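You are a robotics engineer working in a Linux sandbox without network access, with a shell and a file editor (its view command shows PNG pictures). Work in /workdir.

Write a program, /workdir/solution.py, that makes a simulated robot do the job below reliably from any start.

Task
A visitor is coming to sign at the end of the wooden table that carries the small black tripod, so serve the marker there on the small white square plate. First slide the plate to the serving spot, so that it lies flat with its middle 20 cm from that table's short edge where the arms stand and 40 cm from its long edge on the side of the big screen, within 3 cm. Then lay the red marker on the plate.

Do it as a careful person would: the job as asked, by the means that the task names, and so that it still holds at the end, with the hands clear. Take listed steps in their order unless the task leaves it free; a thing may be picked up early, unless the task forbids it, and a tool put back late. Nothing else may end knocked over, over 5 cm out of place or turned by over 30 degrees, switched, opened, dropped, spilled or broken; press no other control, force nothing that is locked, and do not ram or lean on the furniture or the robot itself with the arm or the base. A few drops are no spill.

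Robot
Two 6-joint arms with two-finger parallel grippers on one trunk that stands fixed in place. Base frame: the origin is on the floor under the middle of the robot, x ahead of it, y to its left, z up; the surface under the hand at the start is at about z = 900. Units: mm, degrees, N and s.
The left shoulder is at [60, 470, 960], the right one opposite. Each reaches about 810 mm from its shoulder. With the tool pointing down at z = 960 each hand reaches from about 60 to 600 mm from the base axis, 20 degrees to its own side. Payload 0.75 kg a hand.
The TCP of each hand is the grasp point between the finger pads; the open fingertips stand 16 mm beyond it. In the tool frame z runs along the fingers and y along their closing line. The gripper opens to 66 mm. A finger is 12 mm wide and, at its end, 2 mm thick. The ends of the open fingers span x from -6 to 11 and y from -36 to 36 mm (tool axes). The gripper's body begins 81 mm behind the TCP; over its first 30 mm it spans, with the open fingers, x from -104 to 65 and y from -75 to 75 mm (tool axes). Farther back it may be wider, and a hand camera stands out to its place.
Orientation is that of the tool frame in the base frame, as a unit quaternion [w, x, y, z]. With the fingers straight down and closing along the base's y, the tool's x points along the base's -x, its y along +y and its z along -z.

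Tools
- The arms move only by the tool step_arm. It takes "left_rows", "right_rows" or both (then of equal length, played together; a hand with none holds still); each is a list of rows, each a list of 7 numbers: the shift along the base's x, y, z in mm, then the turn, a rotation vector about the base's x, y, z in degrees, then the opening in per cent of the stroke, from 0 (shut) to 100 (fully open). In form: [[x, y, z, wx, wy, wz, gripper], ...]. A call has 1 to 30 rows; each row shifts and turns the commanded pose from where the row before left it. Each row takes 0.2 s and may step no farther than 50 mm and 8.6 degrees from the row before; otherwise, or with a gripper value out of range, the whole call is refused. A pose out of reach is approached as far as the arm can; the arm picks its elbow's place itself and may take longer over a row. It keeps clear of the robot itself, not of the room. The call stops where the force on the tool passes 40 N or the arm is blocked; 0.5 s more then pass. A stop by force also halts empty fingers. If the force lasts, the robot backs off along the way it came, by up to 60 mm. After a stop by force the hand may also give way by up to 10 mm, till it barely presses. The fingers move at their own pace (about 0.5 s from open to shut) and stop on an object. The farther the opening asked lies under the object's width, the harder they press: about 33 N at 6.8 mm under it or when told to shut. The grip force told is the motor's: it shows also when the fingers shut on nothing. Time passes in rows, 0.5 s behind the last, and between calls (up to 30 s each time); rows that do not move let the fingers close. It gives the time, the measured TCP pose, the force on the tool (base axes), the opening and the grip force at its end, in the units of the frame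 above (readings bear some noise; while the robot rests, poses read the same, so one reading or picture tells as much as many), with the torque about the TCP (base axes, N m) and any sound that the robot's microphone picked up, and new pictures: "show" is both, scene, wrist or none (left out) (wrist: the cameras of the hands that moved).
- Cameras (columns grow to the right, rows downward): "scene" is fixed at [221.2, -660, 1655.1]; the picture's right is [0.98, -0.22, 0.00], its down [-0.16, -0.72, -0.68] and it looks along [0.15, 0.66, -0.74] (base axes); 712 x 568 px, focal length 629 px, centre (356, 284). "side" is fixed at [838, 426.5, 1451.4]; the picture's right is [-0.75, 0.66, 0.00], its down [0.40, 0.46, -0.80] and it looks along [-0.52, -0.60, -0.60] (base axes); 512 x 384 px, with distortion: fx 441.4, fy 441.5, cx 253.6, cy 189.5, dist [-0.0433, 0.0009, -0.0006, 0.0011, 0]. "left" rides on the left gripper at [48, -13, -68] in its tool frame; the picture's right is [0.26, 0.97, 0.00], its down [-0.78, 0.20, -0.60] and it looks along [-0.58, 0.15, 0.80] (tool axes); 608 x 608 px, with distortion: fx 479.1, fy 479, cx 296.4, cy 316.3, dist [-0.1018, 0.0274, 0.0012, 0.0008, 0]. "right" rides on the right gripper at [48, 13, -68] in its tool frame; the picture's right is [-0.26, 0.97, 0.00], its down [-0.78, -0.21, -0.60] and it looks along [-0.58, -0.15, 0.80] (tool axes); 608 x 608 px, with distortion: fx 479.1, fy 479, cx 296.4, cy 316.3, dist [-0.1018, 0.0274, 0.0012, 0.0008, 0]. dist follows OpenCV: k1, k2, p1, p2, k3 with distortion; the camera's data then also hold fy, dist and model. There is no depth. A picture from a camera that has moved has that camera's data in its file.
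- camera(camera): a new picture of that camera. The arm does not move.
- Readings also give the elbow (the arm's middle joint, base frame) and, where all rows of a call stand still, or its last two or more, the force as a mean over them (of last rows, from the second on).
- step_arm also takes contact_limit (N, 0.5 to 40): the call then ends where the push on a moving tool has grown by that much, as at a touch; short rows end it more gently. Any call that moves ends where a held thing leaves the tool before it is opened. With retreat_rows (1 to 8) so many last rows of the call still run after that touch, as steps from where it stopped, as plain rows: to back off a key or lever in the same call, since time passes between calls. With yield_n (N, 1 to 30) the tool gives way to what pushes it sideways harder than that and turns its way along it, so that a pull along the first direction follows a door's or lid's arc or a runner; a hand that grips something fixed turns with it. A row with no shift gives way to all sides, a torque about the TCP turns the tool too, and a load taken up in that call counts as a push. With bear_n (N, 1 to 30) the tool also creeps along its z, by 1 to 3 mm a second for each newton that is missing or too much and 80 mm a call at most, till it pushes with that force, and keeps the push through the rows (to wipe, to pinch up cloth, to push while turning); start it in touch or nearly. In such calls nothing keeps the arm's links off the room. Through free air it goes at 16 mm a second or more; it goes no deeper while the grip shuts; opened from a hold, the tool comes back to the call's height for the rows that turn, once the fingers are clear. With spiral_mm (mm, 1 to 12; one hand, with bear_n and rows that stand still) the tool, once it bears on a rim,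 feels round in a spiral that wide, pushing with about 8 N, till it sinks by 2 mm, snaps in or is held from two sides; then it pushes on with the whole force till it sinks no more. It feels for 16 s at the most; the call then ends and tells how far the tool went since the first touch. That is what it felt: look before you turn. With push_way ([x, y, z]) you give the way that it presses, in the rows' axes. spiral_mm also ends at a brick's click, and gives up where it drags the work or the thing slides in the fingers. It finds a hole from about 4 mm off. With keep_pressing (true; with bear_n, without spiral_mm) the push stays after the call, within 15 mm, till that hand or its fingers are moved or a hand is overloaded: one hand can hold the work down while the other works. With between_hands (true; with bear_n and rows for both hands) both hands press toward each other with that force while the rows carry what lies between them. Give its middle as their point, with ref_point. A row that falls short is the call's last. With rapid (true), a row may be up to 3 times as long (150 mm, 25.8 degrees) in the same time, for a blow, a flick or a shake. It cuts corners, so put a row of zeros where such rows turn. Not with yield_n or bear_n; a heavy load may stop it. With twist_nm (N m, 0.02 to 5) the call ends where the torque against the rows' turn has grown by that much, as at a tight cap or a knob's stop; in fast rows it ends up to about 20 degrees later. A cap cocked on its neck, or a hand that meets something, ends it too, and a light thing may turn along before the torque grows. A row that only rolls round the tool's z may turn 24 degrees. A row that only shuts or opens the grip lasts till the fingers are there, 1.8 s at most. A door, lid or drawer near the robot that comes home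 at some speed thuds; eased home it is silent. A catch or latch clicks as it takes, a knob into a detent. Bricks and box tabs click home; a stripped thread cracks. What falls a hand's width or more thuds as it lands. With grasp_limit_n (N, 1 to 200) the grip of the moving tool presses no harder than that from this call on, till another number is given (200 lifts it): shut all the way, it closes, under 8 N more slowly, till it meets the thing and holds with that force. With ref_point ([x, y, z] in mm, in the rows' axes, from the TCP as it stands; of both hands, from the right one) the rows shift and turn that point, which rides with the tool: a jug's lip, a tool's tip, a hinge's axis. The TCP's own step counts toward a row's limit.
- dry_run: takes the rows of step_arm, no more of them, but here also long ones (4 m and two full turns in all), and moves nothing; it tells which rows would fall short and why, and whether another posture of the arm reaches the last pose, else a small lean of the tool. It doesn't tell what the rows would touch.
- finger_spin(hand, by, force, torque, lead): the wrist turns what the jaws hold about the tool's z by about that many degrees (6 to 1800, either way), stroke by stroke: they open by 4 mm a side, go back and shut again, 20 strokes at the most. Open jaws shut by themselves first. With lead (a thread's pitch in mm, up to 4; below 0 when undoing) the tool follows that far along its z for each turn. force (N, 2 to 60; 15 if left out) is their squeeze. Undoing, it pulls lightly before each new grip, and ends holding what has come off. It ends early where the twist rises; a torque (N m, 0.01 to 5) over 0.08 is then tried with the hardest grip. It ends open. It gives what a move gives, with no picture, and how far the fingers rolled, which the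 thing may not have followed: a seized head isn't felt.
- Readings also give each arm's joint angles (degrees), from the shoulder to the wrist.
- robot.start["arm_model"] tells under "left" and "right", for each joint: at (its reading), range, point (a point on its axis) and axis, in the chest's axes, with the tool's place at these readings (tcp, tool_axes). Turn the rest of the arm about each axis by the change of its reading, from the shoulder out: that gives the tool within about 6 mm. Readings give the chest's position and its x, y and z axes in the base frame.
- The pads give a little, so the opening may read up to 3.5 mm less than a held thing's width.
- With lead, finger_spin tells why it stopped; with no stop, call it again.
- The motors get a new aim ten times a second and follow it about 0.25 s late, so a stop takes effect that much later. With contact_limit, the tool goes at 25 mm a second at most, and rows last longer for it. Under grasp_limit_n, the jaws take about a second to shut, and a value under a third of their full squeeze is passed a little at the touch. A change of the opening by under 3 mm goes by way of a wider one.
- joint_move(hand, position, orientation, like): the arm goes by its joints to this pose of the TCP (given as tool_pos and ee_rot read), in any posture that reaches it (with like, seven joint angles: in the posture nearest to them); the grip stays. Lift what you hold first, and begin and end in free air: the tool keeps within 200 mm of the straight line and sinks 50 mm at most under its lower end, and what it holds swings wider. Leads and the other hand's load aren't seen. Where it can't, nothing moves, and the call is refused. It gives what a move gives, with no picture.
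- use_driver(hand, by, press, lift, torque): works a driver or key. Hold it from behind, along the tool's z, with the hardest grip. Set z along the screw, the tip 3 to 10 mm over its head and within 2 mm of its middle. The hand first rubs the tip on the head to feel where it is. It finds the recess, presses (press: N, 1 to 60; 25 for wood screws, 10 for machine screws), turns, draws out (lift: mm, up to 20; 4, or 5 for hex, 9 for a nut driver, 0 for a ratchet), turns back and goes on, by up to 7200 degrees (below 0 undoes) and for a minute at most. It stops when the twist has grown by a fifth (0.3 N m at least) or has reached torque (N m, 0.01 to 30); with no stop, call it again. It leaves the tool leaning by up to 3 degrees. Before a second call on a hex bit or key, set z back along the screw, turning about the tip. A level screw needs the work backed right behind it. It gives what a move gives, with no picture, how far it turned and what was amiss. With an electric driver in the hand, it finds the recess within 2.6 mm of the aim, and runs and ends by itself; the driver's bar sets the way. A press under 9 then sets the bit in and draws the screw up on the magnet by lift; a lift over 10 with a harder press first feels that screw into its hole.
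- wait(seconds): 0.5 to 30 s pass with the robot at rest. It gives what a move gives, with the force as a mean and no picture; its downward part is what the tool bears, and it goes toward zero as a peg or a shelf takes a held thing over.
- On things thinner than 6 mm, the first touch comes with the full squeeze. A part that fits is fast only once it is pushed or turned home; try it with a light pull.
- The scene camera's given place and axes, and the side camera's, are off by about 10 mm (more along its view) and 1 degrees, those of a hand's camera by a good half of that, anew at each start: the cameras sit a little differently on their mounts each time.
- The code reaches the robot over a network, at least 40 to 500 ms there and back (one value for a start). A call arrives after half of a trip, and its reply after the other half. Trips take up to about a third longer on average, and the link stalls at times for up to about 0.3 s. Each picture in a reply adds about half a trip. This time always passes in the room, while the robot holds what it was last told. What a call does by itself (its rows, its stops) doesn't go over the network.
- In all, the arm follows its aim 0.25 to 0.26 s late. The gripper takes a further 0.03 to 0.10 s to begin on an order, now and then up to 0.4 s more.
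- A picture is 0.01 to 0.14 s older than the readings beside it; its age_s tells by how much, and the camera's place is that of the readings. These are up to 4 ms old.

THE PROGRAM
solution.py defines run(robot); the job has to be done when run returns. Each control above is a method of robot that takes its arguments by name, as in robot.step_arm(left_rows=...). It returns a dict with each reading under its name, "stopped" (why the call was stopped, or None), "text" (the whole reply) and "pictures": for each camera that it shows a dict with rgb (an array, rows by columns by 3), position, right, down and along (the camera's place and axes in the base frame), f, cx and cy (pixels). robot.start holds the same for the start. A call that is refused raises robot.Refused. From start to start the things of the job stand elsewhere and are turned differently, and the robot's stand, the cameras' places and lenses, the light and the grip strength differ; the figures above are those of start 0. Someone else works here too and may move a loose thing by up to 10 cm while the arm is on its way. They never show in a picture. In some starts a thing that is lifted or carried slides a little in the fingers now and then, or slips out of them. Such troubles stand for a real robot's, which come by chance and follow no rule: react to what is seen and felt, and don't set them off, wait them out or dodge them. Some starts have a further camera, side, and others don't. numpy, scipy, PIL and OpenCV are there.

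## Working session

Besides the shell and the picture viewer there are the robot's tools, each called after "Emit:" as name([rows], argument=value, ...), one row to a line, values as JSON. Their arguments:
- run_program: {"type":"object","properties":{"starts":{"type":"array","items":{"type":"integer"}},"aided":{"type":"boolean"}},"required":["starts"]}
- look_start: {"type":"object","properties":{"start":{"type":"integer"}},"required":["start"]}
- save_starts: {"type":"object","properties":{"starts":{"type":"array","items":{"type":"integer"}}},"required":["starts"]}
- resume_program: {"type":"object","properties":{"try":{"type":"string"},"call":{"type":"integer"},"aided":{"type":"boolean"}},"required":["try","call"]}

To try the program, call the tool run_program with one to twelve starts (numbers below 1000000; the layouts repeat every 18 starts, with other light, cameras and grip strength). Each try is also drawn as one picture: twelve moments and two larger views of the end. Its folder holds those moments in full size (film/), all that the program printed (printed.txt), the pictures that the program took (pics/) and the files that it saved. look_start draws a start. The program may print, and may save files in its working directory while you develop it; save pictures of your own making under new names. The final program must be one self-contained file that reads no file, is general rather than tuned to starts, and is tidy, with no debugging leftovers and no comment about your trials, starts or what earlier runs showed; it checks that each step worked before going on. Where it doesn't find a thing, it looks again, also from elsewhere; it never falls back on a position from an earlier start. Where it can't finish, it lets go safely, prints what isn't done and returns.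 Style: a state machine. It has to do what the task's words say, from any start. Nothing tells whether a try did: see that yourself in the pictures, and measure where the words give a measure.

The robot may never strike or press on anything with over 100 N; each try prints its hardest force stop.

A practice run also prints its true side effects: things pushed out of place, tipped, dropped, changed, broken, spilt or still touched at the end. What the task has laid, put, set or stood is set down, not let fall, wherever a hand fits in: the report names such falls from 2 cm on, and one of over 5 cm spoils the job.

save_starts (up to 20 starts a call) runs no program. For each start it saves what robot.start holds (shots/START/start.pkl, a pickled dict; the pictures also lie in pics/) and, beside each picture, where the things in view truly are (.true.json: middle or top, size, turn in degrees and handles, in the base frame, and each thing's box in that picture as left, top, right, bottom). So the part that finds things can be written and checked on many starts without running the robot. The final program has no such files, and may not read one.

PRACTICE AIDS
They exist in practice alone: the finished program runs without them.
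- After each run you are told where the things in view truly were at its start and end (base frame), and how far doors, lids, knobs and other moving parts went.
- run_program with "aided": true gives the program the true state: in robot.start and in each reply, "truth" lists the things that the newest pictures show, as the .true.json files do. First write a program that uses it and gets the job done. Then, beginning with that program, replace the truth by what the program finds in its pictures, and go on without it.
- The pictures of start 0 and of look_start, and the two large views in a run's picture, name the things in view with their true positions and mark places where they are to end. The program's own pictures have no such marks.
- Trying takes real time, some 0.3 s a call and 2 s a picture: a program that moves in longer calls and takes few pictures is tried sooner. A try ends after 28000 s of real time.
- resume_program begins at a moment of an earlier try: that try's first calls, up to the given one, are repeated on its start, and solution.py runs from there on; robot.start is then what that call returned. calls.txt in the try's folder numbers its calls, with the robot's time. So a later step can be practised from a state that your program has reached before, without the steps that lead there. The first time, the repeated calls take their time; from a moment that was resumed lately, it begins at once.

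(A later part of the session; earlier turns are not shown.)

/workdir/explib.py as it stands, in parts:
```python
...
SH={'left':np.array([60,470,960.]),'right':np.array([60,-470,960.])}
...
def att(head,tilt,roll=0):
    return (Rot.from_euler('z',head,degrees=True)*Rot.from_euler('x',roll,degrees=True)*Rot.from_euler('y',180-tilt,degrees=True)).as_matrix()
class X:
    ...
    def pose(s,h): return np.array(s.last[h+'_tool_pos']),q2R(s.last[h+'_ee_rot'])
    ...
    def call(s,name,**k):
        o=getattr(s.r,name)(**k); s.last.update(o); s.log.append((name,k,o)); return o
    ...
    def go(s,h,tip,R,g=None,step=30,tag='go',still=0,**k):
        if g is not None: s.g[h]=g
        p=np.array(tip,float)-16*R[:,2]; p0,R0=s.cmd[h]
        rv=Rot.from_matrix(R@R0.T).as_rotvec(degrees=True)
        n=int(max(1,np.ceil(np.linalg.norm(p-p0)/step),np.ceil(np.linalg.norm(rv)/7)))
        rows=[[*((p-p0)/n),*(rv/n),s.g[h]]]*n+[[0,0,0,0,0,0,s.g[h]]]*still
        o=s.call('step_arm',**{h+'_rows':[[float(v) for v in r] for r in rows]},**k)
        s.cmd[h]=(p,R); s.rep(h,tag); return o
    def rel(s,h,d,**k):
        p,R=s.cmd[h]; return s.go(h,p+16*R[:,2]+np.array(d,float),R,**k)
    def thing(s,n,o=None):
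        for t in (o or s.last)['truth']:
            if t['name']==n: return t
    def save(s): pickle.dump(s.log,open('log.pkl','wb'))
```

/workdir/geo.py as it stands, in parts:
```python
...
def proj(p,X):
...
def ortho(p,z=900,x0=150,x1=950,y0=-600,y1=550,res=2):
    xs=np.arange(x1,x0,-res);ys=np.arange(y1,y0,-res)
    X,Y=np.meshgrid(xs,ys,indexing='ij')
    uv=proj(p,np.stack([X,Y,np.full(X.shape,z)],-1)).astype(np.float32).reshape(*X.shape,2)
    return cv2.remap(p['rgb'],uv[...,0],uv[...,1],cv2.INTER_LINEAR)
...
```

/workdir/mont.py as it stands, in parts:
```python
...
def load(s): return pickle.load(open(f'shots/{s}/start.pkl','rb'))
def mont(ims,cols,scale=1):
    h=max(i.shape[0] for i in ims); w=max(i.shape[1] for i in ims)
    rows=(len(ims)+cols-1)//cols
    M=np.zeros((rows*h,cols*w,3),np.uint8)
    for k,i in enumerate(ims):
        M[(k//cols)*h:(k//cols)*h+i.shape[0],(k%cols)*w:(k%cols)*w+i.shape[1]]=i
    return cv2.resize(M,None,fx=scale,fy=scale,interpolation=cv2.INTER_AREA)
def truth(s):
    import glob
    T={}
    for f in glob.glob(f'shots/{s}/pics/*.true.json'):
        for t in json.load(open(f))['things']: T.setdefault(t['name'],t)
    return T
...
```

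Emit:
run_program(starts=[0], aided=true)

```text
start 0: the program ran to its end; ended at 13 s after 10 calls; force stops 1, the hardest at 40 N; side effects: none; picture: runs/003_start0/film.png
truly, at the start (base frame, mm): coaster with transfer middle [364.0, -144.0, 903.0], turned -34.0 degrees; maple table top top [400.0, -210.0, 900.0], turned -90.0 degrees; red marker middle [606.0, 130.0, 907.0], turned -74.0 degrees; depth camera middle [404.0, 137.0, 919.0], turned -74.0 degrees; marker cap middle [548.0, 113.0, 907.0], turned -74.0 degrees; keypad ent key middle [604.0, 236.0, 921.0], slid to -0.0 (shut 0.0, open 4.0); delivery slip middle [422.0, 422.0, 900.0], its own corners [[379.0, 523.0, 900.0], [405.0, 314.0, 901.0], [465.0, 321.0, 901.0], [439.0, 530.0, 900.0]], 100% lying open; keypad point key middle [605.0, 255.0, 921.0], slid to -0.0 (shut 0.0, open 4.0); table tripod second leg middle [617.0, -261.0, 940.0], turned to -0.0 degrees (shut 0.0, open 48.0); keypad zero key middle [605.0, 284.0, 921.0], slid to -0.0 (shut 0.0, open 4.0); keypad tab key middle [628.0, 235.0, 921.0], slid to -0.0 (shut 0.0, open 4.0); keypad three key middle [628.0, 254.0, 921.0], slid to -0.0 (shut 0.0, open 4.0); right key middle [606.0, 318.0, 921.0], slid to -0.0 (shut 0.0, open 4.0); keypad two key middle [629.0, 273.0, 921.0], slid to -0.0 (shut 0.0, open 4.0); keypad one key middle [629.0, 292.0, 921.0], slid to -0.0 (shut 0.0, open 4.0); keypad sum key middle [651.0, 235.0, 921.0], slid to -0.0 (shut 0.0, open 4.0)
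truly, at the end (base frame, mm): coaster with transfer middle [449.0, -91.0, 903.0], turned -37.0 degrees; maple table top top [400.0, -210.0, 900.0], turned -90.0 degrees; red marker middle [606.0, 130.0, 907.0], turned -74.0 degrees; depth camera middle [404.0, 137.0, 919.0], turned -74.0 degrees; table tripod second leg middle [617.0, -261.0, 940.0], turned to -0.0 degrees (shut 0.0, open 48.0); marker cap middle [548.0, 113.0, 907.0], turned -74.0 degrees; table tripod first leg middle [669.0, -156.0, 940.0], turned to -0.0 degrees (shut 0.0, open 48.0); table tripod middle [677.0, -225.0, 1007.0], turned -90.0 degrees; keypad ent key middle [604.0, 236.0, 921.0], slid to -0.0 (shut 0.0, open 4.0); delivery slip middle [422.0, 422.0, 900.0], its own corners [[379.0, 523.0, 900.0], [405.0, 314.0, 901.0], [465.0, 321.0, 901.0], [439.0, 530.0, 900.0]], 100% lying open; keypad point key middle [605.0, 255.0, 921.0], slid to -0.0 (shut 0.0, open 4.0); keypad zero key middle [605.0, 284.0, 921.0], slid to -0.0 (shut 0.0, open 4.0); keypad tab key middle [628.0, 235.0, 921.0], slid to -0.0 (shut 0.0, open 4.0); keypad three key middle [628.0, 254.0, 921.0], slid to -0.0 (shut 0.0, open 4.0); right key middle [606.0, 318.0, 921.0], slid to -0.0 (shut 0.0, open 4.0); keypad two key middle [629.0, 273.0, 921.0], slid to -0.0 (shut 0.0, open 4.0)
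truly, parts that move: keypad ent key slides from 0 (shut) to 4 (open) mm: -0 at the start, -0 to -0 on the way, -0 at the end; keypad point key slides from 0 (shut) to 4 (open) mm: -0 at the start, -0 to -0 on the way, -0 at the end; table tripod second leg turns from 0 (shut) to 48 (open) degrees: -0 at the start, -0 to -0 on the way, -0 at the end; keypad zero key slides from 0 (shut) to 4 (open) mm: -0 at the start, -0 to -0 on the way, -0 at the end; keypad tab key slides from 0 (shut) to 4 (open) mm: -0 at the start, -0 to -0 on the way, -0 at the end; keypad three key slides from 0 (shut) to 4 (open) mm: -0 at the start, -0 to -0 on the way, -0 at the end; right key slides from 0 (shut) to 4 (open) mm: -0 at the start, -0 to -0 on the way, -0 at the end; keypad two key slides from 0 (shut) to 4 (open) mm: -0 at the start, -0 to -0 on the way, -0 at the end
, 'foot_top_z': [897.0, 917.0]}, {'name': 'depth camera', 'centre': [404.0, 137.0, 919.0], 'size': [100.0, 126.0, 38.0], 'yaw': -74.0, 'tilt': 0, 'foot_top_z': [900.0, 938.0]}, {'name': 'table tripod second leg', 'centre': [617.0, -261.0, 940.0], 'handles': [[619.0, -260.0, 942.0]], 'moves': 'turns', 'axis': [0.52, -0.86, 0.0], 'pivot': [658.0, -236.0, 978.0], 'now': -0.0, 'shut_open': [0.0, 48.0]}, {'name': 'marker cap', 'centre': [548.0, 113.0, 907.0], 'size': [16.0, 16.0, 30.0], 'yaw': -74.0, 'tilt': 90, 'foot_top_z': [897.0, 918.0]}, {'name': 'table tripod first leg', 'centre': [669.0, -156.0, 940.0], 'handles': [[669.0, -158.0, 942.0]], 'moves': 'turns', 'axis': [-0.99, -0.12, 0.0], 'pivot': [674.0, -203.0, 978.0], 'now': -0.0, 'shut_open': [0.0, 48.0]}, {'name': 'table tripod', 'centre': [677.0, -225.0, 1007.0], 'size': [44.0, 44.0, 70.0], 'yaw': -90.0, 'tilt': 0, 'foot_top_z': [972.0, 1042.0]}, {'name':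 'keypad ent key', 'centre': [604.0, 236.0, 921.0], 'handles': [[604.0, 236.0, 925.0]], 'moves': 'slides', 'axis': [0.0, 0.0, -1.0], 'now': -0.0, 'shut_open': [0.0, 4.0]}, {'name': 'delivery slip', 'centre': [422.0, 422.0, 900.0], 'corners': [[465.0, 321.0, 901.0], [439.0, 530.0, 900.0], [379.0, 523.0, 900.0], [405.0, 314.0, 901.0]], 'top_z': 901.0, 'own_corners': [[379.0, 523.0, 900.0], [405.0, 314.0, 901.0], [465.0, 321.0, 901.0], [439.0, 530.0, 900.0]], 'lies_open': 1.0}, {'name': 'keypad point key', 'centre': [605.0, 255.0, 921.0], 'handles': [[605.0, 255.0, 925.0]], 'moves': 'slides', 'axis': [0.0, 0.0, -1.0], 'now': -0.0, 'shut_open': [0.0, 4.0]}, {'name': 'keypad zero key', 'centre': [605.0, 284.0, 921.0], 'handles': [[605.0, 284.0, 925.0]], 'moves': 'slides', 'axis': [0.0, 0.0, -1.0], 'now': -0.0, 'shut_open': [0.0, 4.0]}, {'name': 'keypad tab key', 'centre': [628.0, 235.0, 921.0], 'handles': [[628.0, 235.0, 925.0]], 'moves': 'slides', 'axis': [0.0, 0.0, -1.0], 'now': -0.0, 'shut_open': [0.0, 4.0]}, {'name': 'keypad three key', 'centre': [628.0, 254.0, 921.0], 'handles': [[628.0, 254.0, 925.0]], 'moves': 'slides', 'axis': [0.0, 0.0, -1.0], 'now': -0.0, 'shut_open': [0.0, 4.0]}, {'name': 'right key', 'centre': [606.0, 318.0, 921.0], 'handles': [[606.0, 318.0, 925.0]], 'moves': 'slides', 'axis': [0.0, 0.0, -1.0], 'now': -0.0, 'shut_open': [0.0, 4.0]}, {'name': 'keypad two key', 'centre': [629.0, 273.0, 921.0], 'handles': [[629.0, 273.0, 925.0]], 'moves': 'slides', 'axis': [0.0, 0.0, -1.0], 'now': -0.0, 'shut_open': [0.0, 4.0]}], 'pictures': {}}
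```

```bash
cd /workdir; ls runs/003_start0 runs/003_start0/pics; cut -c1-330 runs/003_start0/printed.txt | grep -v '^left\|^chest'; cat runs/003_start0/calls.txt | cut -c1-200
```

```text
runs/003_start0:
calls.txt
film
film.png
log.pkl
pics
printed.txt
solution.py

runs/003_start0/pics:
000_left.json
000_left.png
000_right.json
000_right.png
000_scene.json
000_scene.png
000_side.json
000_side.png
001_right.json
001_right.png
001_scene.json
001_scene.png
004_right.json
004_right.png
005_right.json
005_right.png
006_right.json
006_right.png
006_scene.json
006_scene.png
008_right.json
008_right.png
008_scene.json
008_scene.png
009_right.json
009_right.png
009_scene.json
009_scene.png
/workdir/runs/003_start0 ['.link', 'solution.py', 'printed.txt', 'pics'] True
go           t=2.3 tip=[ 363.4 -142.8 1021.5] err=[-0.   1.4 -8.3] rerr=[-0.8  2.   0.4] F=[10.6, 12.1, 2.8] w=25.9 gf=0.0 stop=None
time: 2.3
right_tool_pos: [358.5, -148.5, 1035.6]
right_ee_rot: [0.219, -0.388, 0.889, 0.104]
right_force: [10.6, 12.1, 2.8]
right_ft_torque: [-0.31, 0.21, 0.01]
right_grip_width: 25.9
right_grasp_force: 0.0
right_joint angles: [46.6, -2.0, 0.0, 101.6, 1.4, 52.4, -1.2]
right_elbow: [93.4, -434.8, 1262.8]
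right joints allow a turn about the tool's z of: [170.0, -170.0]
zero         t=3.1 tip=[ 363.7 -142.6 1021.6] err=[ 0.2  1.6 -8.2] rerr=[-0.6  1.7  0.4] F=[11.3, 11.1, 3.5] w=25.9 gf=0.1 stop=None
zero         t=3.9 tip=[ 363.7 -142.7 1021.6] err=[ 0.2  1.5 -8.2] rerr=[-0.6  1.7  0.4] F=[10.1, 12.0, 3.2] w=25.9 gf=0.0 stop=None
go           t=4.9 tip=[ 362.8 -143.8  985.5] err=[-1.  -0.   5.4] rerr=[0.8 0.4 0.2] F=[0.2, 0.5, 6.5] w=25.9 gf=0.0 stop=None
go           t=5.9 tip=[ 363.  -145.1  946.5] err=[-0.8 -1.3  6.4] rerr=[0.8 0.4 0.2] F=[0.7, 1.6, 6.5] w=25.9 gf=0.0 stop=None
touch        t=8.6 tip=[ 362.3 -145.2  905.4] err=[-1.5 -1.4 15.3] rerr=[0.7 0.3 0.5] F=[-1.7, -1.3, -3.4] w=26.0 gf=0.1 stop=stopped in row 10 (right hand): the force on the tool changed by as much as was asked; the commanded pose now lies on the row's line, as far along as the tool got
time: 8.6
right_tool_pos: [357.0, -151.3, 919.2]
right_ee_rot: [0.237, -0.387, 0.884, 0.111]
right_force: [-1.7, -1.3, -3.4]
right_ft_torque: [0.16, -0.37, 0.03]
right_grip_width: 26.0
right_grasp_force: 0.1
right_joint angles: [46.5, 4.5, 0.0, 118.4, 2.5, 27.0, -2.7]
right_elbow: [116.5, -409.6, 1253.3]
right joints allow a turn about the tool's z of: [170.0, -170.0]
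stopped in row 10 (right hand): the force on the tool changed by as much as was asked; the commanded pose now lies on the row's line, as far along as the tool got
zero         t=10.0 tip=[ 361.9 -145.9  905.3] err=[-1.9 -2.  15.3] rerr=[0.4 0.6 0.4] F=[-2.9, -3.5, -2.3] w=26.4 gf=0.1 stop=None
drag         t=11.8 tip=[ 390.1 -115.4  905.7] err=[-59.7 -65.5  15.7] rerr=[0.5 0.8 0.1] F=[3.8, 5.2, 3.3] w=26.4 gf=0.1 stop=stopped in row 6 (right hand): the force on the tool passed its limit at 40 N (the readings are from after the stop); the commanded pose is now the measured one
time: 11.8
right_tool_pos: [384.8, -121.4, 919.6]
right_ee_rot: [0.233, -0.384, 0.887, 0.11]
right_force: [3.8, 5.2, 3.3]
right_ft_torque: [-0.03, -0.15, -0.05]
right_grip_width: 26.4
right_grasp_force: 0.1
right_joint angles: [46.6, 11.3, 0.0, 108.6, 2.2, 30.3, -1.9]
right_elbow: [142.5, -385.6, 1242.2]
right joints allow a turn about the tool's z of: [170.0, -170.0]
stops so far: 1, the hardest at 40 N
stopped in row 6 (right hand): the force on the tool passed its limit at 40 N (the readings are from after the stop); the commanded pose is now the measured one
{'name': 'coaster with transfer', 'centre': [449.0, -91.0, 903.0], 'size': [95.0, 95.0, 6.0], 'yaw': -37.0, 'tilt': 0, 'foot_top_z': [900.0, 906.0]} [450. -50.]
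go           t=13.0 tip=[ 388.5 -117.6  971.4] err=[-61.  -67.4   1.6] rerr=[-0.6  2.   0.2] F=[1.5, 0.7, -7.7] w=26.4 gf=0.0 stop=None
{'name': 'coaster with transfer', 'centre': [449.0, -91.0, 903.0], 'size': [95.0, 95.0, 6.0], 'yaw': -37.0, 'tilt': 0, 'foot_top_z': [900.0, 906.0]} [450. -50.]
{'stopped': None, 'text': 'right hand would fall short: row 1 (row 1: the arm is stretched; short by 236.0 mm and 0.0 degrees; no clear posture reaches the last pose from here)', 'right hand would fall short': 'row 1 (row 1: the arm is stretched; short by 236.0 mm and 0.0 degrees; no clear posture reaches the last pose from here
1 2.3 s step_arm
2 3.1 s step_arm
3 3.9 s step_arm
4 4.9 s step_arm
5 5.9 s step_arm
6 8.6 s step_arm
7 10.0 s step_arm
8 11.8 s step_arm
9 13.0 s step_arm
10 13.2 s dry_run
```

View /workdir/runs/003_start0/film.png

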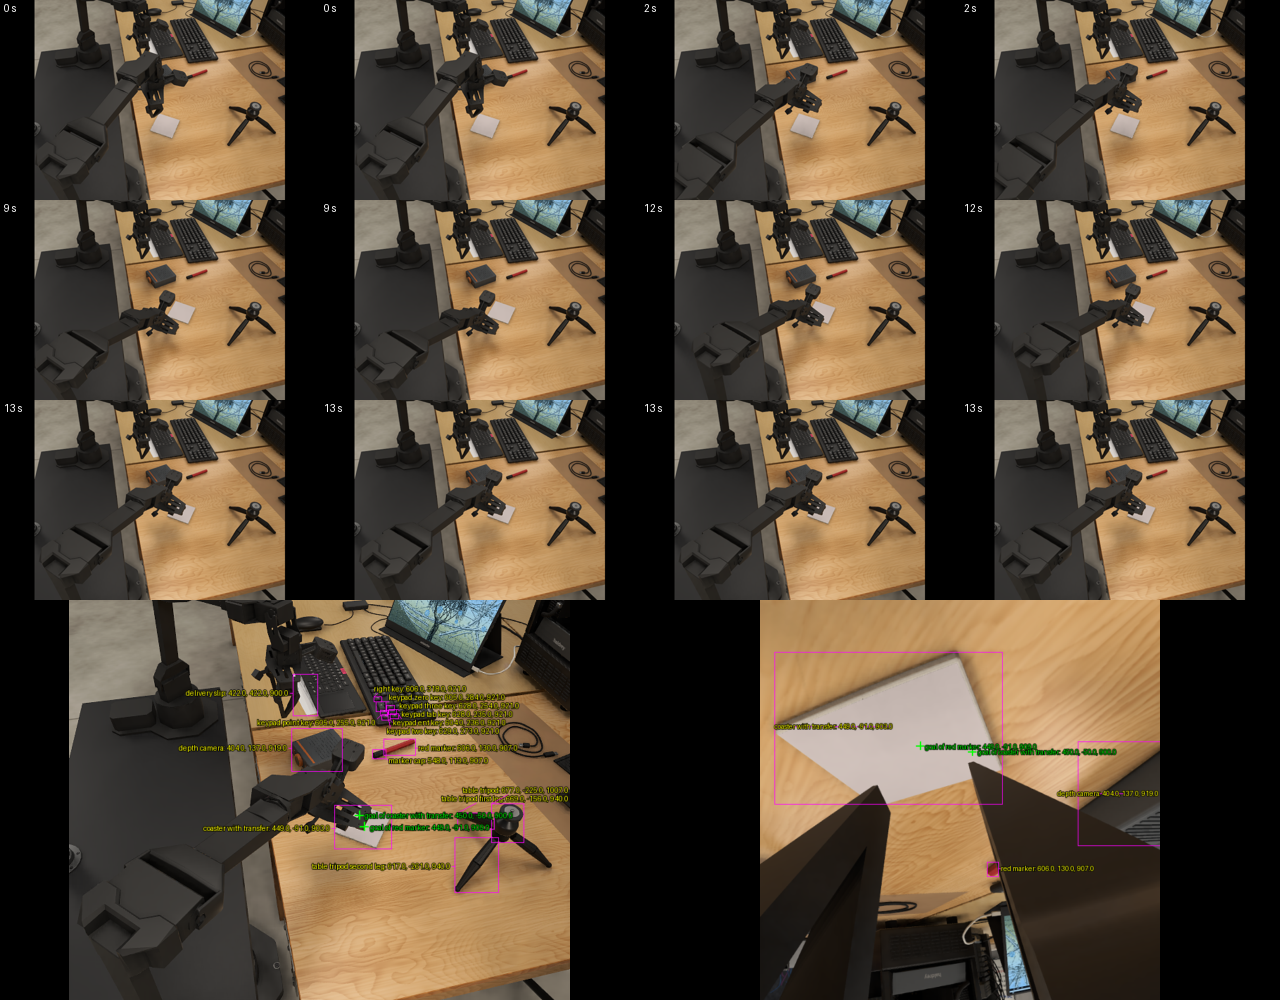

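```bash
cd /workdir; python3 -c "
from geo import *
L=pickle.load(open('runs/003_start0/log.pkl','rb'))
ims=[]
for n,k,o in L:
    t=[t for t in o.get('truth',[]) if 'coaster' in t['name']]
    print(n,o.get('time'),t and (t[0]['centre'],t[0]['yaw']),list(o['pictures']), [k for k in o if not k.startswith(('left','right'))] if n=='step_arm' and o['time']<3 else '')
    if 'right' in o['pictures']:
        p=o['pictures']['right']; im=p['rgb'][:,:,::-1].copy()
        if t:
            c=np.array(t[0]['centre']);a=np.radians(t[0]['yaw'])
            C=[c+[67.2*np.cos(a+np.pi/4+i*np.pi/2),67.2*np.sin(a+np.pi/4+i*np.pi/2),3] for i in range(4)]
            cv2.polylines(im,[proj(p,C).astype(np.int32)],True,(0,255,0),1)
        ims.append(im)
cv2.imwrite('pics/t.png',mont(ims[:6],3,0.7))
"
```

```text
start 0.0 ([364.0, -144.0, 903.0], -34.0) ['scene', 'right', 'left', 'side'] 
step_arm 2.3 ([364.0, -144.0, 903.0], -34.0) ['scene', 'right'] ['stopped', 'text', 'time', 'chest position', 'chest axes', 'truth', 'pictures']
step_arm 3.1 ([364.0, -144.0, 903.0], -34.0) [] 
step_arm 3.9 ([364.0, -144.0, 903.0], -34.0) [] 
step_arm 4.9 ([364.0, -144.0, 903.0], -34.0) ['right'] 
step_arm 5.9 ([379.0, -135.0, 903.0], -35.0) ['right'] 
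step_arm 8.6 ([449.0, -91.0, 903.0], -37.0) ['scene', 'right'] 
step_arm 10.0 ([449.0, -91.0, 903.0], -37.0) [] 
step_arm 11.8 ([449.0, -91.0, 903.0], -37.0) ['scene', 'right'] 
step_arm 13.0 ([449.0, -91.0, 903.0], -37.0) ['scene', 'right'] 
dry_run None ([449.0, -91.0, 903.0], -37.0) [] 
```

View /workdir/pics/t.png

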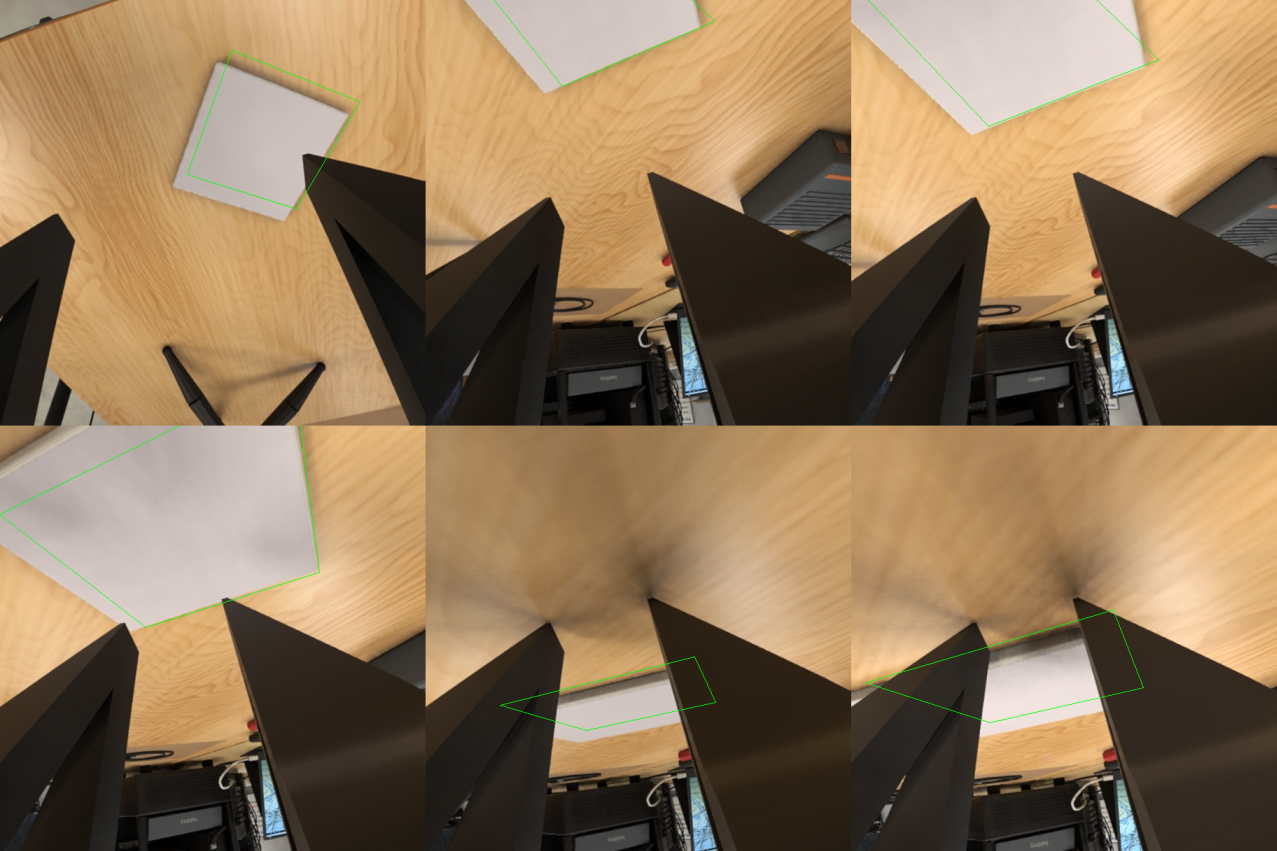

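```bash
cd /workdir; cat > exp2.py <<'E'
def run(robot):
    x=X(robot); h='right'; x.g[h]=40
    P='coaster with transfer'
    def pl():
        o=x.call('camera',camera='scene'); t=x.thing(P); print('   plate',t['centre'],t['yaw'],t['tilt']); return np.array(t['centre'])
    try:
        for mode,moves in [({},[(-60,-60),(60,60),(60,-60),(-60,60)]),({'bear_n':2},[(-60,-60),(60,60),(60,-60),(-60,60)])]:
            c=pl()
            d=c-SH[h]; head=np.degrees(np.arctan2(d[1],d[0]))
            R=att(head,30)
            x.go(h,[c[0],c[1],940],R)
            o=x.rel(h,[0,0,-50],step=4,contact_limit=2,tag='touch',show='wrist')
            for m in moves:
                o=x.rel(h,[m[0],m[1],0],step=6,tag='drag',**mode)
                pl()
            x.cmd[h]=(x.pose(h)[0],x.cmd[h][1])
            x.rel(h,[0,0,60])
    finally:
        x.save()
E
cat explib.py exp2.py > solution.py
```

```text
(no output)
```

Emit:
resume_program(try="003_start0", call=9, aided=true)

```text
start 0: the program ran to its end; ended at 52 s after 24 calls; force stops 1, the hardest at 40 N; side effects: none; picture: runs/004_start0/film.png
truly, at the start (base frame, mm): coaster with transfer middle [364.0, -144.0, 903.0], turned -34.0 degrees; maple table top top [400.0, -210.0, 900.0], turned -90.0 degrees; red marker middle [606.0, 130.0, 907.0], turned -74.0 degrees; depth camera middle [404.0, 137.0, 919.0], turned -74.0 degrees; marker cap middle [548.0, 113.0, 907.0], turned -74.0 degrees; keypad ent key middle [604.0, 236.0, 921.0], slid to -0.0 (shut 0.0, open 4.0); delivery slip middle [422.0, 422.0, 900.0], its own corners [[379.0, 523.0, 900.0], [405.0, 314.0, 901.0], [465.0, 321.0, 901.0], [439.0, 530.0, 900.0]], 100% lying open; keypad point key middle [605.0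, 255.0, 921.0], slid to -0.0 (shut 0.0, open 4.0); table tripod second leg middle [617.0, -261.0, 940.0], turned to -0.0 degrees (shut 0.0, open 48.0); keypad zero key middle [605.0, 284.0, 921.0], slid to -0.0 (shut 0.0, open 4.0); keypad tab key middle [628.0, 235.0, 921.0], slid to -0.0 (shut 0.0, open 4.0); keypad three key middle [628.0, 254.0, 921.0], slid to -0.0 (shut 0.0, open 4.0); right key middle [606.0, 318.0, 921.0], slid to -0.0 (shut 0.0, open 4.0); keypad two key middle [629.0, 273.0, 921.0], slid to -0.0 (shut 0.0, open 4.0); keypad one key middle [629.0, 292.0, 921.0], slid to -0.0 (shut 0.0, open 4.0); keypad sum key middle [651.0, 235.0, 921.0], slid to -0.0 (shut 0.0, open 4.0)
truly, at the end (base frame, mm): coaster with transfer middle [463.0, -88.0, 903.0], turned -37.0 degrees; maple table top top [400.0, -210.0, 900.0], turned -90.0 degrees; red marker middle [606.0, 130.0, 907.0], turned -74.0 degrees; depth camera middle [404.0, 137.0, 919.0], turned -74.0 degrees; table tripod first leg middle [669.0, -156.0, 940.0], turned to -0.0 degrees (shut 0.0, open 48.0); marker cap middle [548.0, 113.0, 907.0], turned -74.0 degrees; table tripod second leg middle [617.0, -261.0, 940.0], turned to -0.0 degrees (shut 0.0, open 48.0); table tripod middle [677.0, -225.0, 1007.0], turned -90.0 degrees; keypad ent key middle [604.0, 236.0, 921.0], slid to -0.0 (shut 0.0, open 4.0); table tripod third leg middle [741.0, -253.0, 940.0], turned to -0.0 degrees (shut 0.0, open 48.0); keypad point key middle [605.0, 255.0, 921.0], slid to -0.0 (shut 0.0, open 4.0); delivery slip middle [422.0, 422.0, 900.0], its own corners [[379.0, 523.0, 900.0], [405.0, 314.0, 901.0], [465.0, 321.0, 901.0], [439.0, 530.0, 900.0]], 100% lying open; keypad zero key middle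 [605.0, 284.0, 921.0], slid to -0.0 (shut 0.0, open 4.0); keypad tab key middle [628.0, 235.0, 921.0], slid to -0.0 (shut 0.0, open 4.0); keypad three key middle [628.0, 254.0, 921.0], slid to -0.0 (shut 0.0, open 4.0); right key middle [606.0, 318.0, 921.0], slid to -0.0 (shut 0.0, open 4.0)
truly, parts that move: keypad ent key slides from 0 (shut) to 4 (open) mm: -0 at the start, -0 to -0 on the way, -0 at the end; keypad point key slides from 0 (shut) to 4 (open) mm: -0 at the start, -0 to -0 on the way, -0 at the end; table tripod second leg turns from 0 (shut) to 48 (open) degrees: -0 at the start, -0 to -0 on the way, -0 at the end; keypad zero key slides from 0 (shut) to 4 (open) mm: -0 at the start, -0 to -0 on the way, -0 at the end; keypad tab key slides from 0 (shut) to 4 (open) mm: -0 at the start, -0 to -0 on the way, -0 at the end; keypad three key slides from 0 (shut) to 4 (open) mm: -0 at the start, -0 to -0 on the way, -0 at the end; right key slides from 0 (shut) to 4 (open) mm: -0 at the start, -0 to -0 on the way, -0 at the end; keypad two key slides from 0 (shut) to 4 (open) mm: -0 at the start, -0 to -0 on the way, -0 at the end
.5 -91.7 955. ] err=[-3.8 -0.9 14.8] rerr=[ 0.8 -1.1  0.4] F=[-10.8, -9.7, -0.8] w=25.8 gf=0.0 stop=None
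touch        t=15.6 tip=[446.6 -90.5 952.5] err=[-2.6  0.3 62.3] rerr=[ 0.7 -1.   0.2] F=[-5.9, -4.6, -2.8] w=25.8 gf=0.0 stop=stopped in row 3 (right hand): the force on the tool changed by as much as was asked; the commanded pose now lies on the row's line, as far along as the tool got
drag         t=19.2 tip=[ 390.6 -148.4  949.1] err=[ 1.5  2.5 59. ] rerr=[ 0.3 -0.4  0.3] F=[10.5, 12.2, 0.0] w=25.8 gf=0.2 stop=None
   plate [449.0, -91.0, 903.0] -37.0 0
drag         t=22.9 tip=[449.1 -91.1 958.7] err=[-0.2 -0.4 68.4] rerr=[ 1.4 -1.4  0.2] F=[-10.1, -11.9, -2.0] w=25.8 gf=0.0 stop=None
   plate [449.0, -91.0, 903.0] -37.0 0
drag         t=26.6 tip=[ 507.6 -149.   959.3] err=[-1.7  1.7 69. ] rerr=[ 1.4 -1.4  0.2] F=[-14.5, -8.5, -2.9] w=25.8 gf=0.0 stop=None
   plate [449.0, -91.0, 903.0] -37.0 0
drag         t=30.3 tip=[451.8 -91.2 947.1] err=[ 2.7 -0.3 57. ] rerr=[ 0.5 -0.5  0.2] F=[10.9, 9.7, 2.4] w=25.8 gf=0.0 stop=None
   plate [449.0, -91.0, 903.0] -37.0 0
go           t=31.4 tip=[450.7 -90.2 996.1] err=[ -1.    1.1 -10.9] rerr=[-0.2  0.1  0.3] F=[3.2, 1.4, -7.1] w=25.8 gf=0.0 stop=None
   plate [449.0, -91.0, 903.0] -37.0 0
go           t=32.8 tip=[447.1 -90.7 956.3] err=[-2.3 -0.1 15.9] rerr=[ 1.5 -1.7  0.1] F=[1.8, -0.1, 5.6] w=25.8 gf=0.0 stop=None
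touch        t=36.2 tip=[447.1 -90.3 911.7] err=[-2.3  0.4 21.3] rerr=[ 1.5 -1.6 -0.1] F=[-2.7, -3.4, -2.5] w=25.8 gf=0.3 stop=stopped in row 13 (right hand): the force on the tool changed by as much as was asked; the commanded pose now lies on the row's line, as far along as the tool got
drag         t=39.8 tip=[ 398.1 -138.5  911.1] err=[ 8.4 12.  20.6] rerr=[ 2.2 -2.6 -0.3] F=[12.2, 11.3, 9.0] w=25.8 gf=0.0 stop=None
   plate [400.0, -139.0, 903.0] -38.0 0
drag         t=43.5 tip=[453.8 -83.3 911.6] err=[ 4.2  7.3 21.1] rerr=[ 2.  -2.4 -0.3] F=[-11.6, -12.7, 6.5] w=25.8 gf=0.2 stop=None
   plate [456.0, -83.0, 903.0] -38.0 0
drag         t=47.1 tip=[ 510.3 -134.   910.5] err=[ 0.7 16.4 20. ] rerr=[ 2.4 -2.4  0.3] F=[-13.4, -4.3, 6.1] w=25.8 gf=0.1 stop=None
   plate [513.0, -134.0, 903.0] -38.0 0
drag         t=50.8 tip=[462.9 -87.1 911.3] err=[13.1  3.6 20.8] rerr=[ 1.9 -2.7 -0.9] F=[13.8, 4.2, 10.0] w=25.7 gf=0.0 stop=None
   plate [465.0, -87.0, 903.0] -38.0 0
go           t=51.9 tip=[452.9 -86.3 939.1] err=[ -9.2   1.2 -31.7] rerr=[-0.2 -0.1  0.1] F=[1.8, 1.3, -8.9] w=25.9 gf=0.0 stop=None
```

Emit:
save_starts(starts=[18,19,20,21,22,23,24,25,26,27,28,29,30,31,32,33,34,35,36,37])

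```text
shots/18: start.pkl, pics/000_scene.true.json, pics/000_right.true.json, pics/000_left.true.json, pics/000_side.true.json
shots/19: start.pkl, pics/000_scene.true.json, pics/000_right.true.json, pics/000_left.true.json, pics/000_side.true.json
shots/20: start.pkl, pics/000_scene.true.json, pics/000_right.true.json, pics/000_left.true.json, pics/000_side.true.json
shots/21: start.pkl, pics/000_scene.true.json, pics/000_right.true.json, pics/000_left.true.json, pics/000_side.true.json
shots/22: start.pkl, pics/000_scene.true.json, pics/000_right.true.json, pics/000_left.true.json, pics/000_side.true.json
shots/23: start.pkl, pics/000_scene.true.json, pics/000_right.true.json, pics/000_left.true.json, pics/000_side.true.json
shots/24: start.pkl, pics/000_scene.true.json, pics/000_right.true.json, pics/000_left.true.json, pics/000_side.true.json
shots/25: start.pkl, pics/000_scene.true.json, pics/000_right.true.json, pics/000_left.true.json, pics/000_side.true.json
shots/26: start.pkl, pics/000_scene.true.json, pics/000_right.true.json, pics/000_left.true.json, pics/000_side.true.json
shots/27: start.pkl, pics/000_scene.true.json, pics/000_right.true.json, pics/000_left.true.json, pics/000_side.true.json
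shots/28: start.pkl, pics/000_scene.true.json, pics/000_right.true.json, pics/000_left.true.json, pics/000_side.true.json
shots/29: start.pkl, pics/000_scene.true.json, pics/000_right.true.json, pics/000_left.true.json, pics/000_side.true.json
shots/30: start.pkl, pics/000_scene.true.json, pics/000_right.true.json, pics/000_left.true.json, pics/000_side.true.json
shots/31: start.pkl, pics/000_scene.true.json, pics/000_right.true.json, pics/000_left.true.json, pics/000_side.true.json
shots/32: start.pkl, pics/000_scene.true.json, pics/000_right.true.json, pics/000_left.true.json, pics/000_side.true.json
shots/33: start.pkl, pics/000_scene.true.json, pics/000_right.true.json, pics/000_left.true.json, pics/000_side.true.json
shots/34: start.pkl, pics/000_scene.true.json, pics/000_right.true.json, pics/000_left.true.json, pics/000_side.true.json
shots/35: start.pkl, pics/000_scene.true.json, pics/000_right.true.json, pics/000_left.true.json, pics/000_side.true.json
shots/36: start.pkl, pics/000_scene.true.json, pics/000_right.true.json, pics/000_left.true.json, pics/000_side.true.json
shots/37: start.pkl, pics/000_scene.true.json, pics/000_right.true.json, pics/000_left.true.json, pics/000_side.true.json
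```

Emit:
save_starts(starts=[38,39,40,41,42,43,44,45,46,47,48,49,50,51,52,53,54,55,56,57])

```text
shots/38: start.pkl, pics/000_scene.true.json, pics/000_right.true.json, pics/000_left.true.json, pics/000_side.true.json
shots/39: start.pkl, pics/000_scene.true.json, pics/000_right.true.json, pics/000_left.true.json, pics/000_side.true.json
shots/40: start.pkl, pics/000_scene.true.json, pics/000_right.true.json, pics/000_left.true.json, pics/000_side.true.json
shots/41: start.pkl, pics/000_scene.true.json, pics/000_right.true.json, pics/000_left.true.json, pics/000_side.true.json
shots/42: start.pkl, pics/000_scene.true.json, pics/000_right.true.json, pics/000_left.true.json, pics/000_side.true.json
shots/43: start.pkl, pics/000_scene.true.json, pics/000_right.true.json, pics/000_left.true.json, pics/000_side.true.json
shots/44: start.pkl, pics/000_scene.true.json, pics/000_right.true.json, pics/000_left.true.json, pics/000_side.true.json
shots/45: start.pkl, pics/000_scene.true.json, pics/000_right.true.json, pics/000_left.true.json, pics/000_side.true.json
shots/46: start.pkl, pics/000_scene.true.json, pics/000_right.true.json, pics/000_left.true.json, pics/000_side.true.json
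shots/47: start.pkl, pics/000_scene.true.json, pics/000_right.true.json, pics/000_left.true.json, pics/000_side.true.json
shots/48: start.pkl, pics/000_scene.true.json, pics/000_right.true.json, pics/000_left.true.json, pics/000_side.true.json
shots/49: start.pkl, pics/000_scene.true.json, pics/000_right.true.json, pics/000_left.true.json, pics/000_side.true.json
shots/50: start.pkl, pics/000_scene.true.json, pics/000_right.true.json, pics/000_left.true.json, pics/000_side.true.json
shots/51: start.pkl, pics/000_scene.true.json, pics/000_right.true.json, pics/000_left.true.json, pics/000_side.true.json
shots/52: start.pkl, pics/000_scene.true.json, pics/000_right.true.json, pics/000_left.true.json, pics/000_side.true.json
shots/53: start.pkl, pics/000_scene.true.json, pics/000_right.true.json, pics/000_left.true.json, pics/000_side.true.json
shots/54: start.pkl, pics/000_scene.true.json, pics/000_right.true.json, pics/000_left.true.json, pics/000_side.true.json
shots/55: start.pkl, pics/000_scene.true.json, pics/000_right.true.json, pics/000_left.true.json, pics/000_side.true.json
shots/56: start.pkl, pics/000_scene.true.json, pics/000_right.true.json, pics/000_left.true.json, pics/000_side.true.json
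shots/57: start.pkl, pics/000_scene.true.json, pics/000_right.true.json, pics/000_left.true.json, pics/000_side.true.json
```

Emit:
save_starts(starts=[58,59,60,61,62,63,64,65,66,67,68,69,70,71,72,73,74,75,76,77])

```text
shots/58: start.pkl, pics/000_scene.true.json, pics/000_right.true.json, pics/000_left.true.json, pics/000_side.true.json
shots/59: start.pkl, pics/000_scene.true.json, pics/000_right.true.json, pics/000_left.true.json, pics/000_side.true.json
shots/60: start.pkl, pics/000_scene.true.json, pics/000_right.true.json, pics/000_left.true.json, pics/000_side.true.json
shots/61: start.pkl, pics/000_scene.true.json, pics/000_right.true.json, pics/000_left.true.json, pics/000_side.true.json
shots/62: start.pkl, pics/000_scene.true.json, pics/000_right.true.json, pics/000_left.true.json, pics/000_side.true.json
shots/63: start.pkl, pics/000_scene.true.json, pics/000_right.true.json, pics/000_left.true.json, pics/000_side.true.json
shots/64: start.pkl, pics/000_scene.true.json, pics/000_right.true.json, pics/000_left.true.json, pics/000_side.true.json
shots/65: start.pkl, pics/000_scene.true.json, pics/000_right.true.json, pics/000_left.true.json, pics/000_side.true.json
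shots/66: start.pkl, pics/000_scene.true.json, pics/000_right.true.json, pics/000_left.true.json, pics/000_side.true.json
shots/67: start.pkl, pics/000_scene.true.json, pics/000_right.true.json, pics/000_left.true.json, pics/000_side.true.json
shots/68: start.pkl, pics/000_scene.true.json, pics/000_right.true.json, pics/000_left.true.json, pics/000_side.true.json
shots/69: start.pkl, pics/000_scene.true.json, pics/000_right.true.json, pics/000_left.true.json, pics/000_side.true.json
shots/70: start.pkl, pics/000_scene.true.json, pics/000_right.true.json, pics/000_left.true.json, pics/000_side.true.json
shots/71: start.pkl, pics/000_scene.true.json, pics/000_right.true.json, pics/000_left.true.json, pics/000_side.true.json
shots/72: start.pkl, pics/000_scene.true.json, pics/000_right.true.json, pics/000_left.true.json, pics/000_side.true.json
shots/73: start.pkl, pics/000_scene.true.json, pics/000_right.true.json, pics/000_left.true.json, pics/000_side.true.json
shots/74: start.pkl, pics/000_scene.true.json, pics/000_right.true.json, pics/000_left.true.json, pics/000_side.true.json
shots/75: start.pkl, pics/000_scene.true.json, pics/000_right.true.json, pics/000_left.true.json, pics/000_side.true.json
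shots/76: start.pkl, pics/000_scene.true.json, pics/000_right.true.json, pics/000_left.true.json, pics/000_side.true.json
shots/77: start.pkl, pics/000_scene.true.json, pics/000_right.true.json, pics/000_left.true.json, pics/000_side.true.json
```

```bash
cd /workdir; python3 -c "
from geo import *
for s in [0,18,36,54,72,7,25,43,61,16,34]:
    d=load(s);T=truth(s)
    print(s,T['coaster with transfer']['centre'],T['red marker']['centre'],d['pictures']['scene']['position'],d['pictures']['scene']['f'],d['pictures']['side']['position'],d['right_tool_pos'])
print(all(T==truth(s%18)['coaster with transfer']['centre'] for s in range(78) for T in [truth(s)['coaster with transfer']['centre']]))
ims=[]
for s in range(18):
    im=load(s+18)['pictures']['side']['rgb'][:,:,::-1].copy(); cv2.putText(im,str(s+18),(10,30),0,1,(0,255,0),2); ims.append(im)
cv2.imwrite('pics/t.png',mont(ims,5,0.75))
"
```

```text
0 [364.0, -144.0, 903.0] [606.0, 130.0, 907.0] [ 221.2 -660.  1655.1] 628.8 [ 838.   426.5 1451.4] [308.1, -174.0, 1068.0]
18 [364.0, -144.0, 903.0] [606.0, 130.0, 907.0] [ 791.6  380.5 1548.8] 656.9 [1478.8  472.1 2004.9] [317.0, -158.2, 1068.1]
36 [364.0, -144.0, 903.0] [606.0, 130.0, 907.0] [ 794.4  334.8 1592. ] 639.7 [ 414.2 -635.  1696.6] [266.8, -113.7, 1111.0]
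54 [364.0, -144.0, 903.0] [606.0, 130.0, 907.0] [ 918.3  325.8 1478.3] 660.1 [ -14.7 -900.5 1835.4] [266.8, -113.5, 1105.3]
72 [364.0, -144.0, 903.0] [606.0, 130.0, 907.0] [ 743.   256.  1683.2] 622.4 [ 932.8 -332.8 1626.6] [358.3, -216.4, 1067.8]
7 [607.0, -216.0, 903.0] [706.0, 230.0, 907.0] [ 929.4  323.3 1717.2] 557.6 [  274.4 -1138.6  1962.3] [335.5, -708.9, 1055.5]
25 [607.0, -216.0, 903.0] [706.0, 230.0, 907.0] [  52.9 -796.  1673.2] 513.8 [  616.8 -1220.3  1900.1] [335.7, -708.6, 1055.7]
43 [607.0, -216.0, 903.0] [706.0, 230.0, 907.0] [ 812.2 -698.2 1833.9] 780.3 [1004.5   83.5 1815.2] [336.5, -708.8, 1080.8]
61 [607.0, -216.0, 903.0] [706.0, 230.0, 907.0] [ 941.1  399.4 1640.4] 573.9 [ 385.1 -940.4 1673.3] [335.6, -708.7, 1055.8]
16 [524.0, -119.0, 903.0] [606.0, 230.0, 907.0] [ 115.3 -848.  1685.3] 523.2 [ 867.6 -717.5 1723.3] [350.4, -689.1, 1054.5]
34 [524.0, -119.0, 903.0] [606.0, 230.0, 907.0] [ 304.4 -771.  1810.5] 780.3 [ 923.   498.2 2011.2] [350.4, -689.4, 1055.4]
True
```

View /workdir/pics/t.png

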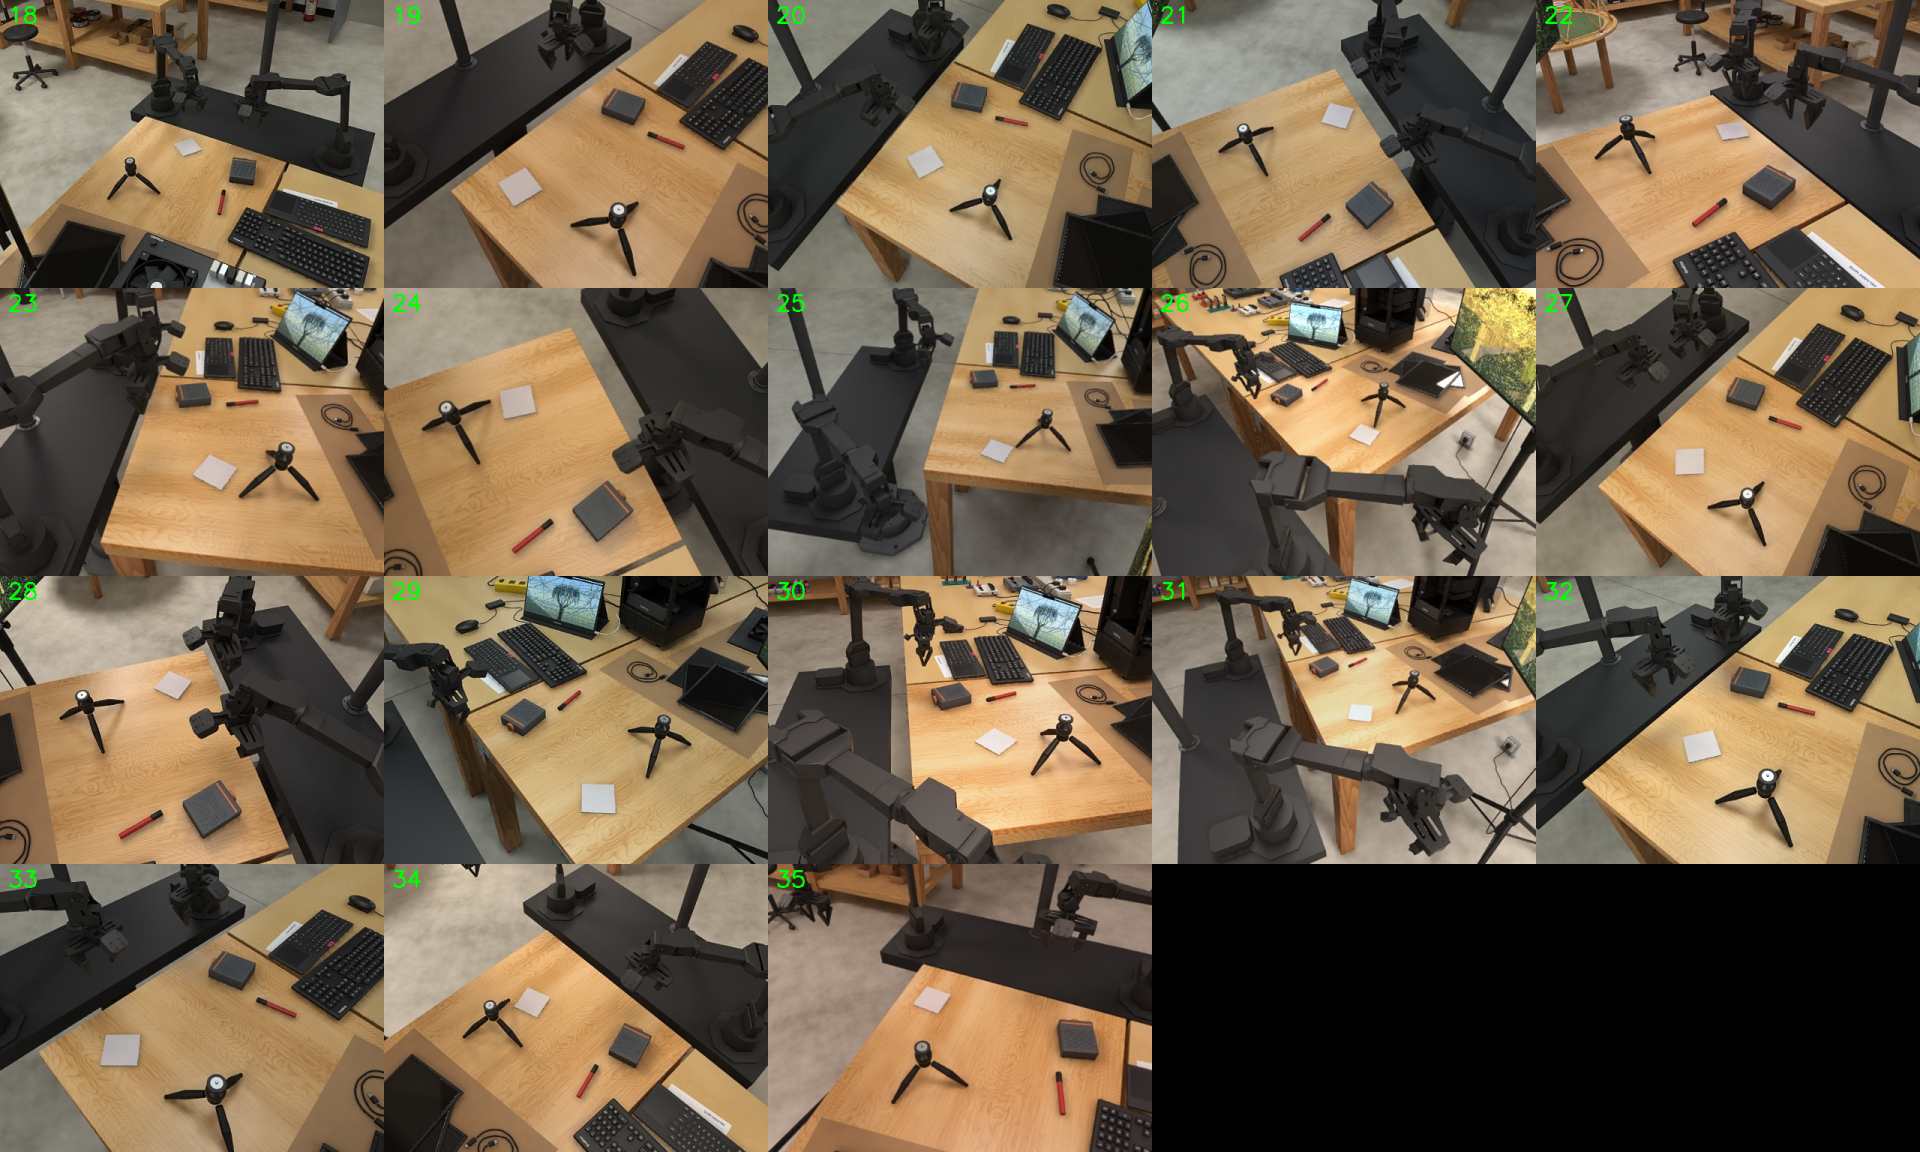

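```bash
cd /workdir; python3 -c "
from geo import *
V=[]
for s in range(78):
    d=load(s);t=truth(s)['maple table top']['top']; dx=t[0]-400; dy=t[1]+210
    for c in ['scene','side']:
        p=d['pictures'][c]; P=p['position']
        V.append((s,c,(250+dx-P[0])/(P[2]-900),(-450+dy-P[1])/(P[2]-900),dx,dy,p))
print(np.percentile([v[2] for v in V],[0,50,80,90,100]),np.percentile([v[3] for v in V],[0,50,70,80,90,100]))
W=sorted([v for v in V if v[3]>0.05],key=lambda v:v[3]); print(len(W))
ims=[]
for v in W[::3][:21]:
    s,c,a,b,dx,dy,p=v
    o=ortho(p,900,170+dx,900+dx,-560+dy,-20+dy,2)[:,:,::-1].copy()
    cv2.putText(o,f'{s}{c} {a:.2f} {b:.2f}',(5,20),0,0.6,(0,255,0),2); ims.append(o)
cv2.imwrite('pics/t.png',mont(ims,7,1))
"
```

```text
[-1.50213794 -0.7615216  -0.41464621 -0.08241261  0.41520075] [-1.89158636 -0.53434906  0.08674453  0.37284506  0.60282701  0.87021298]
49
```

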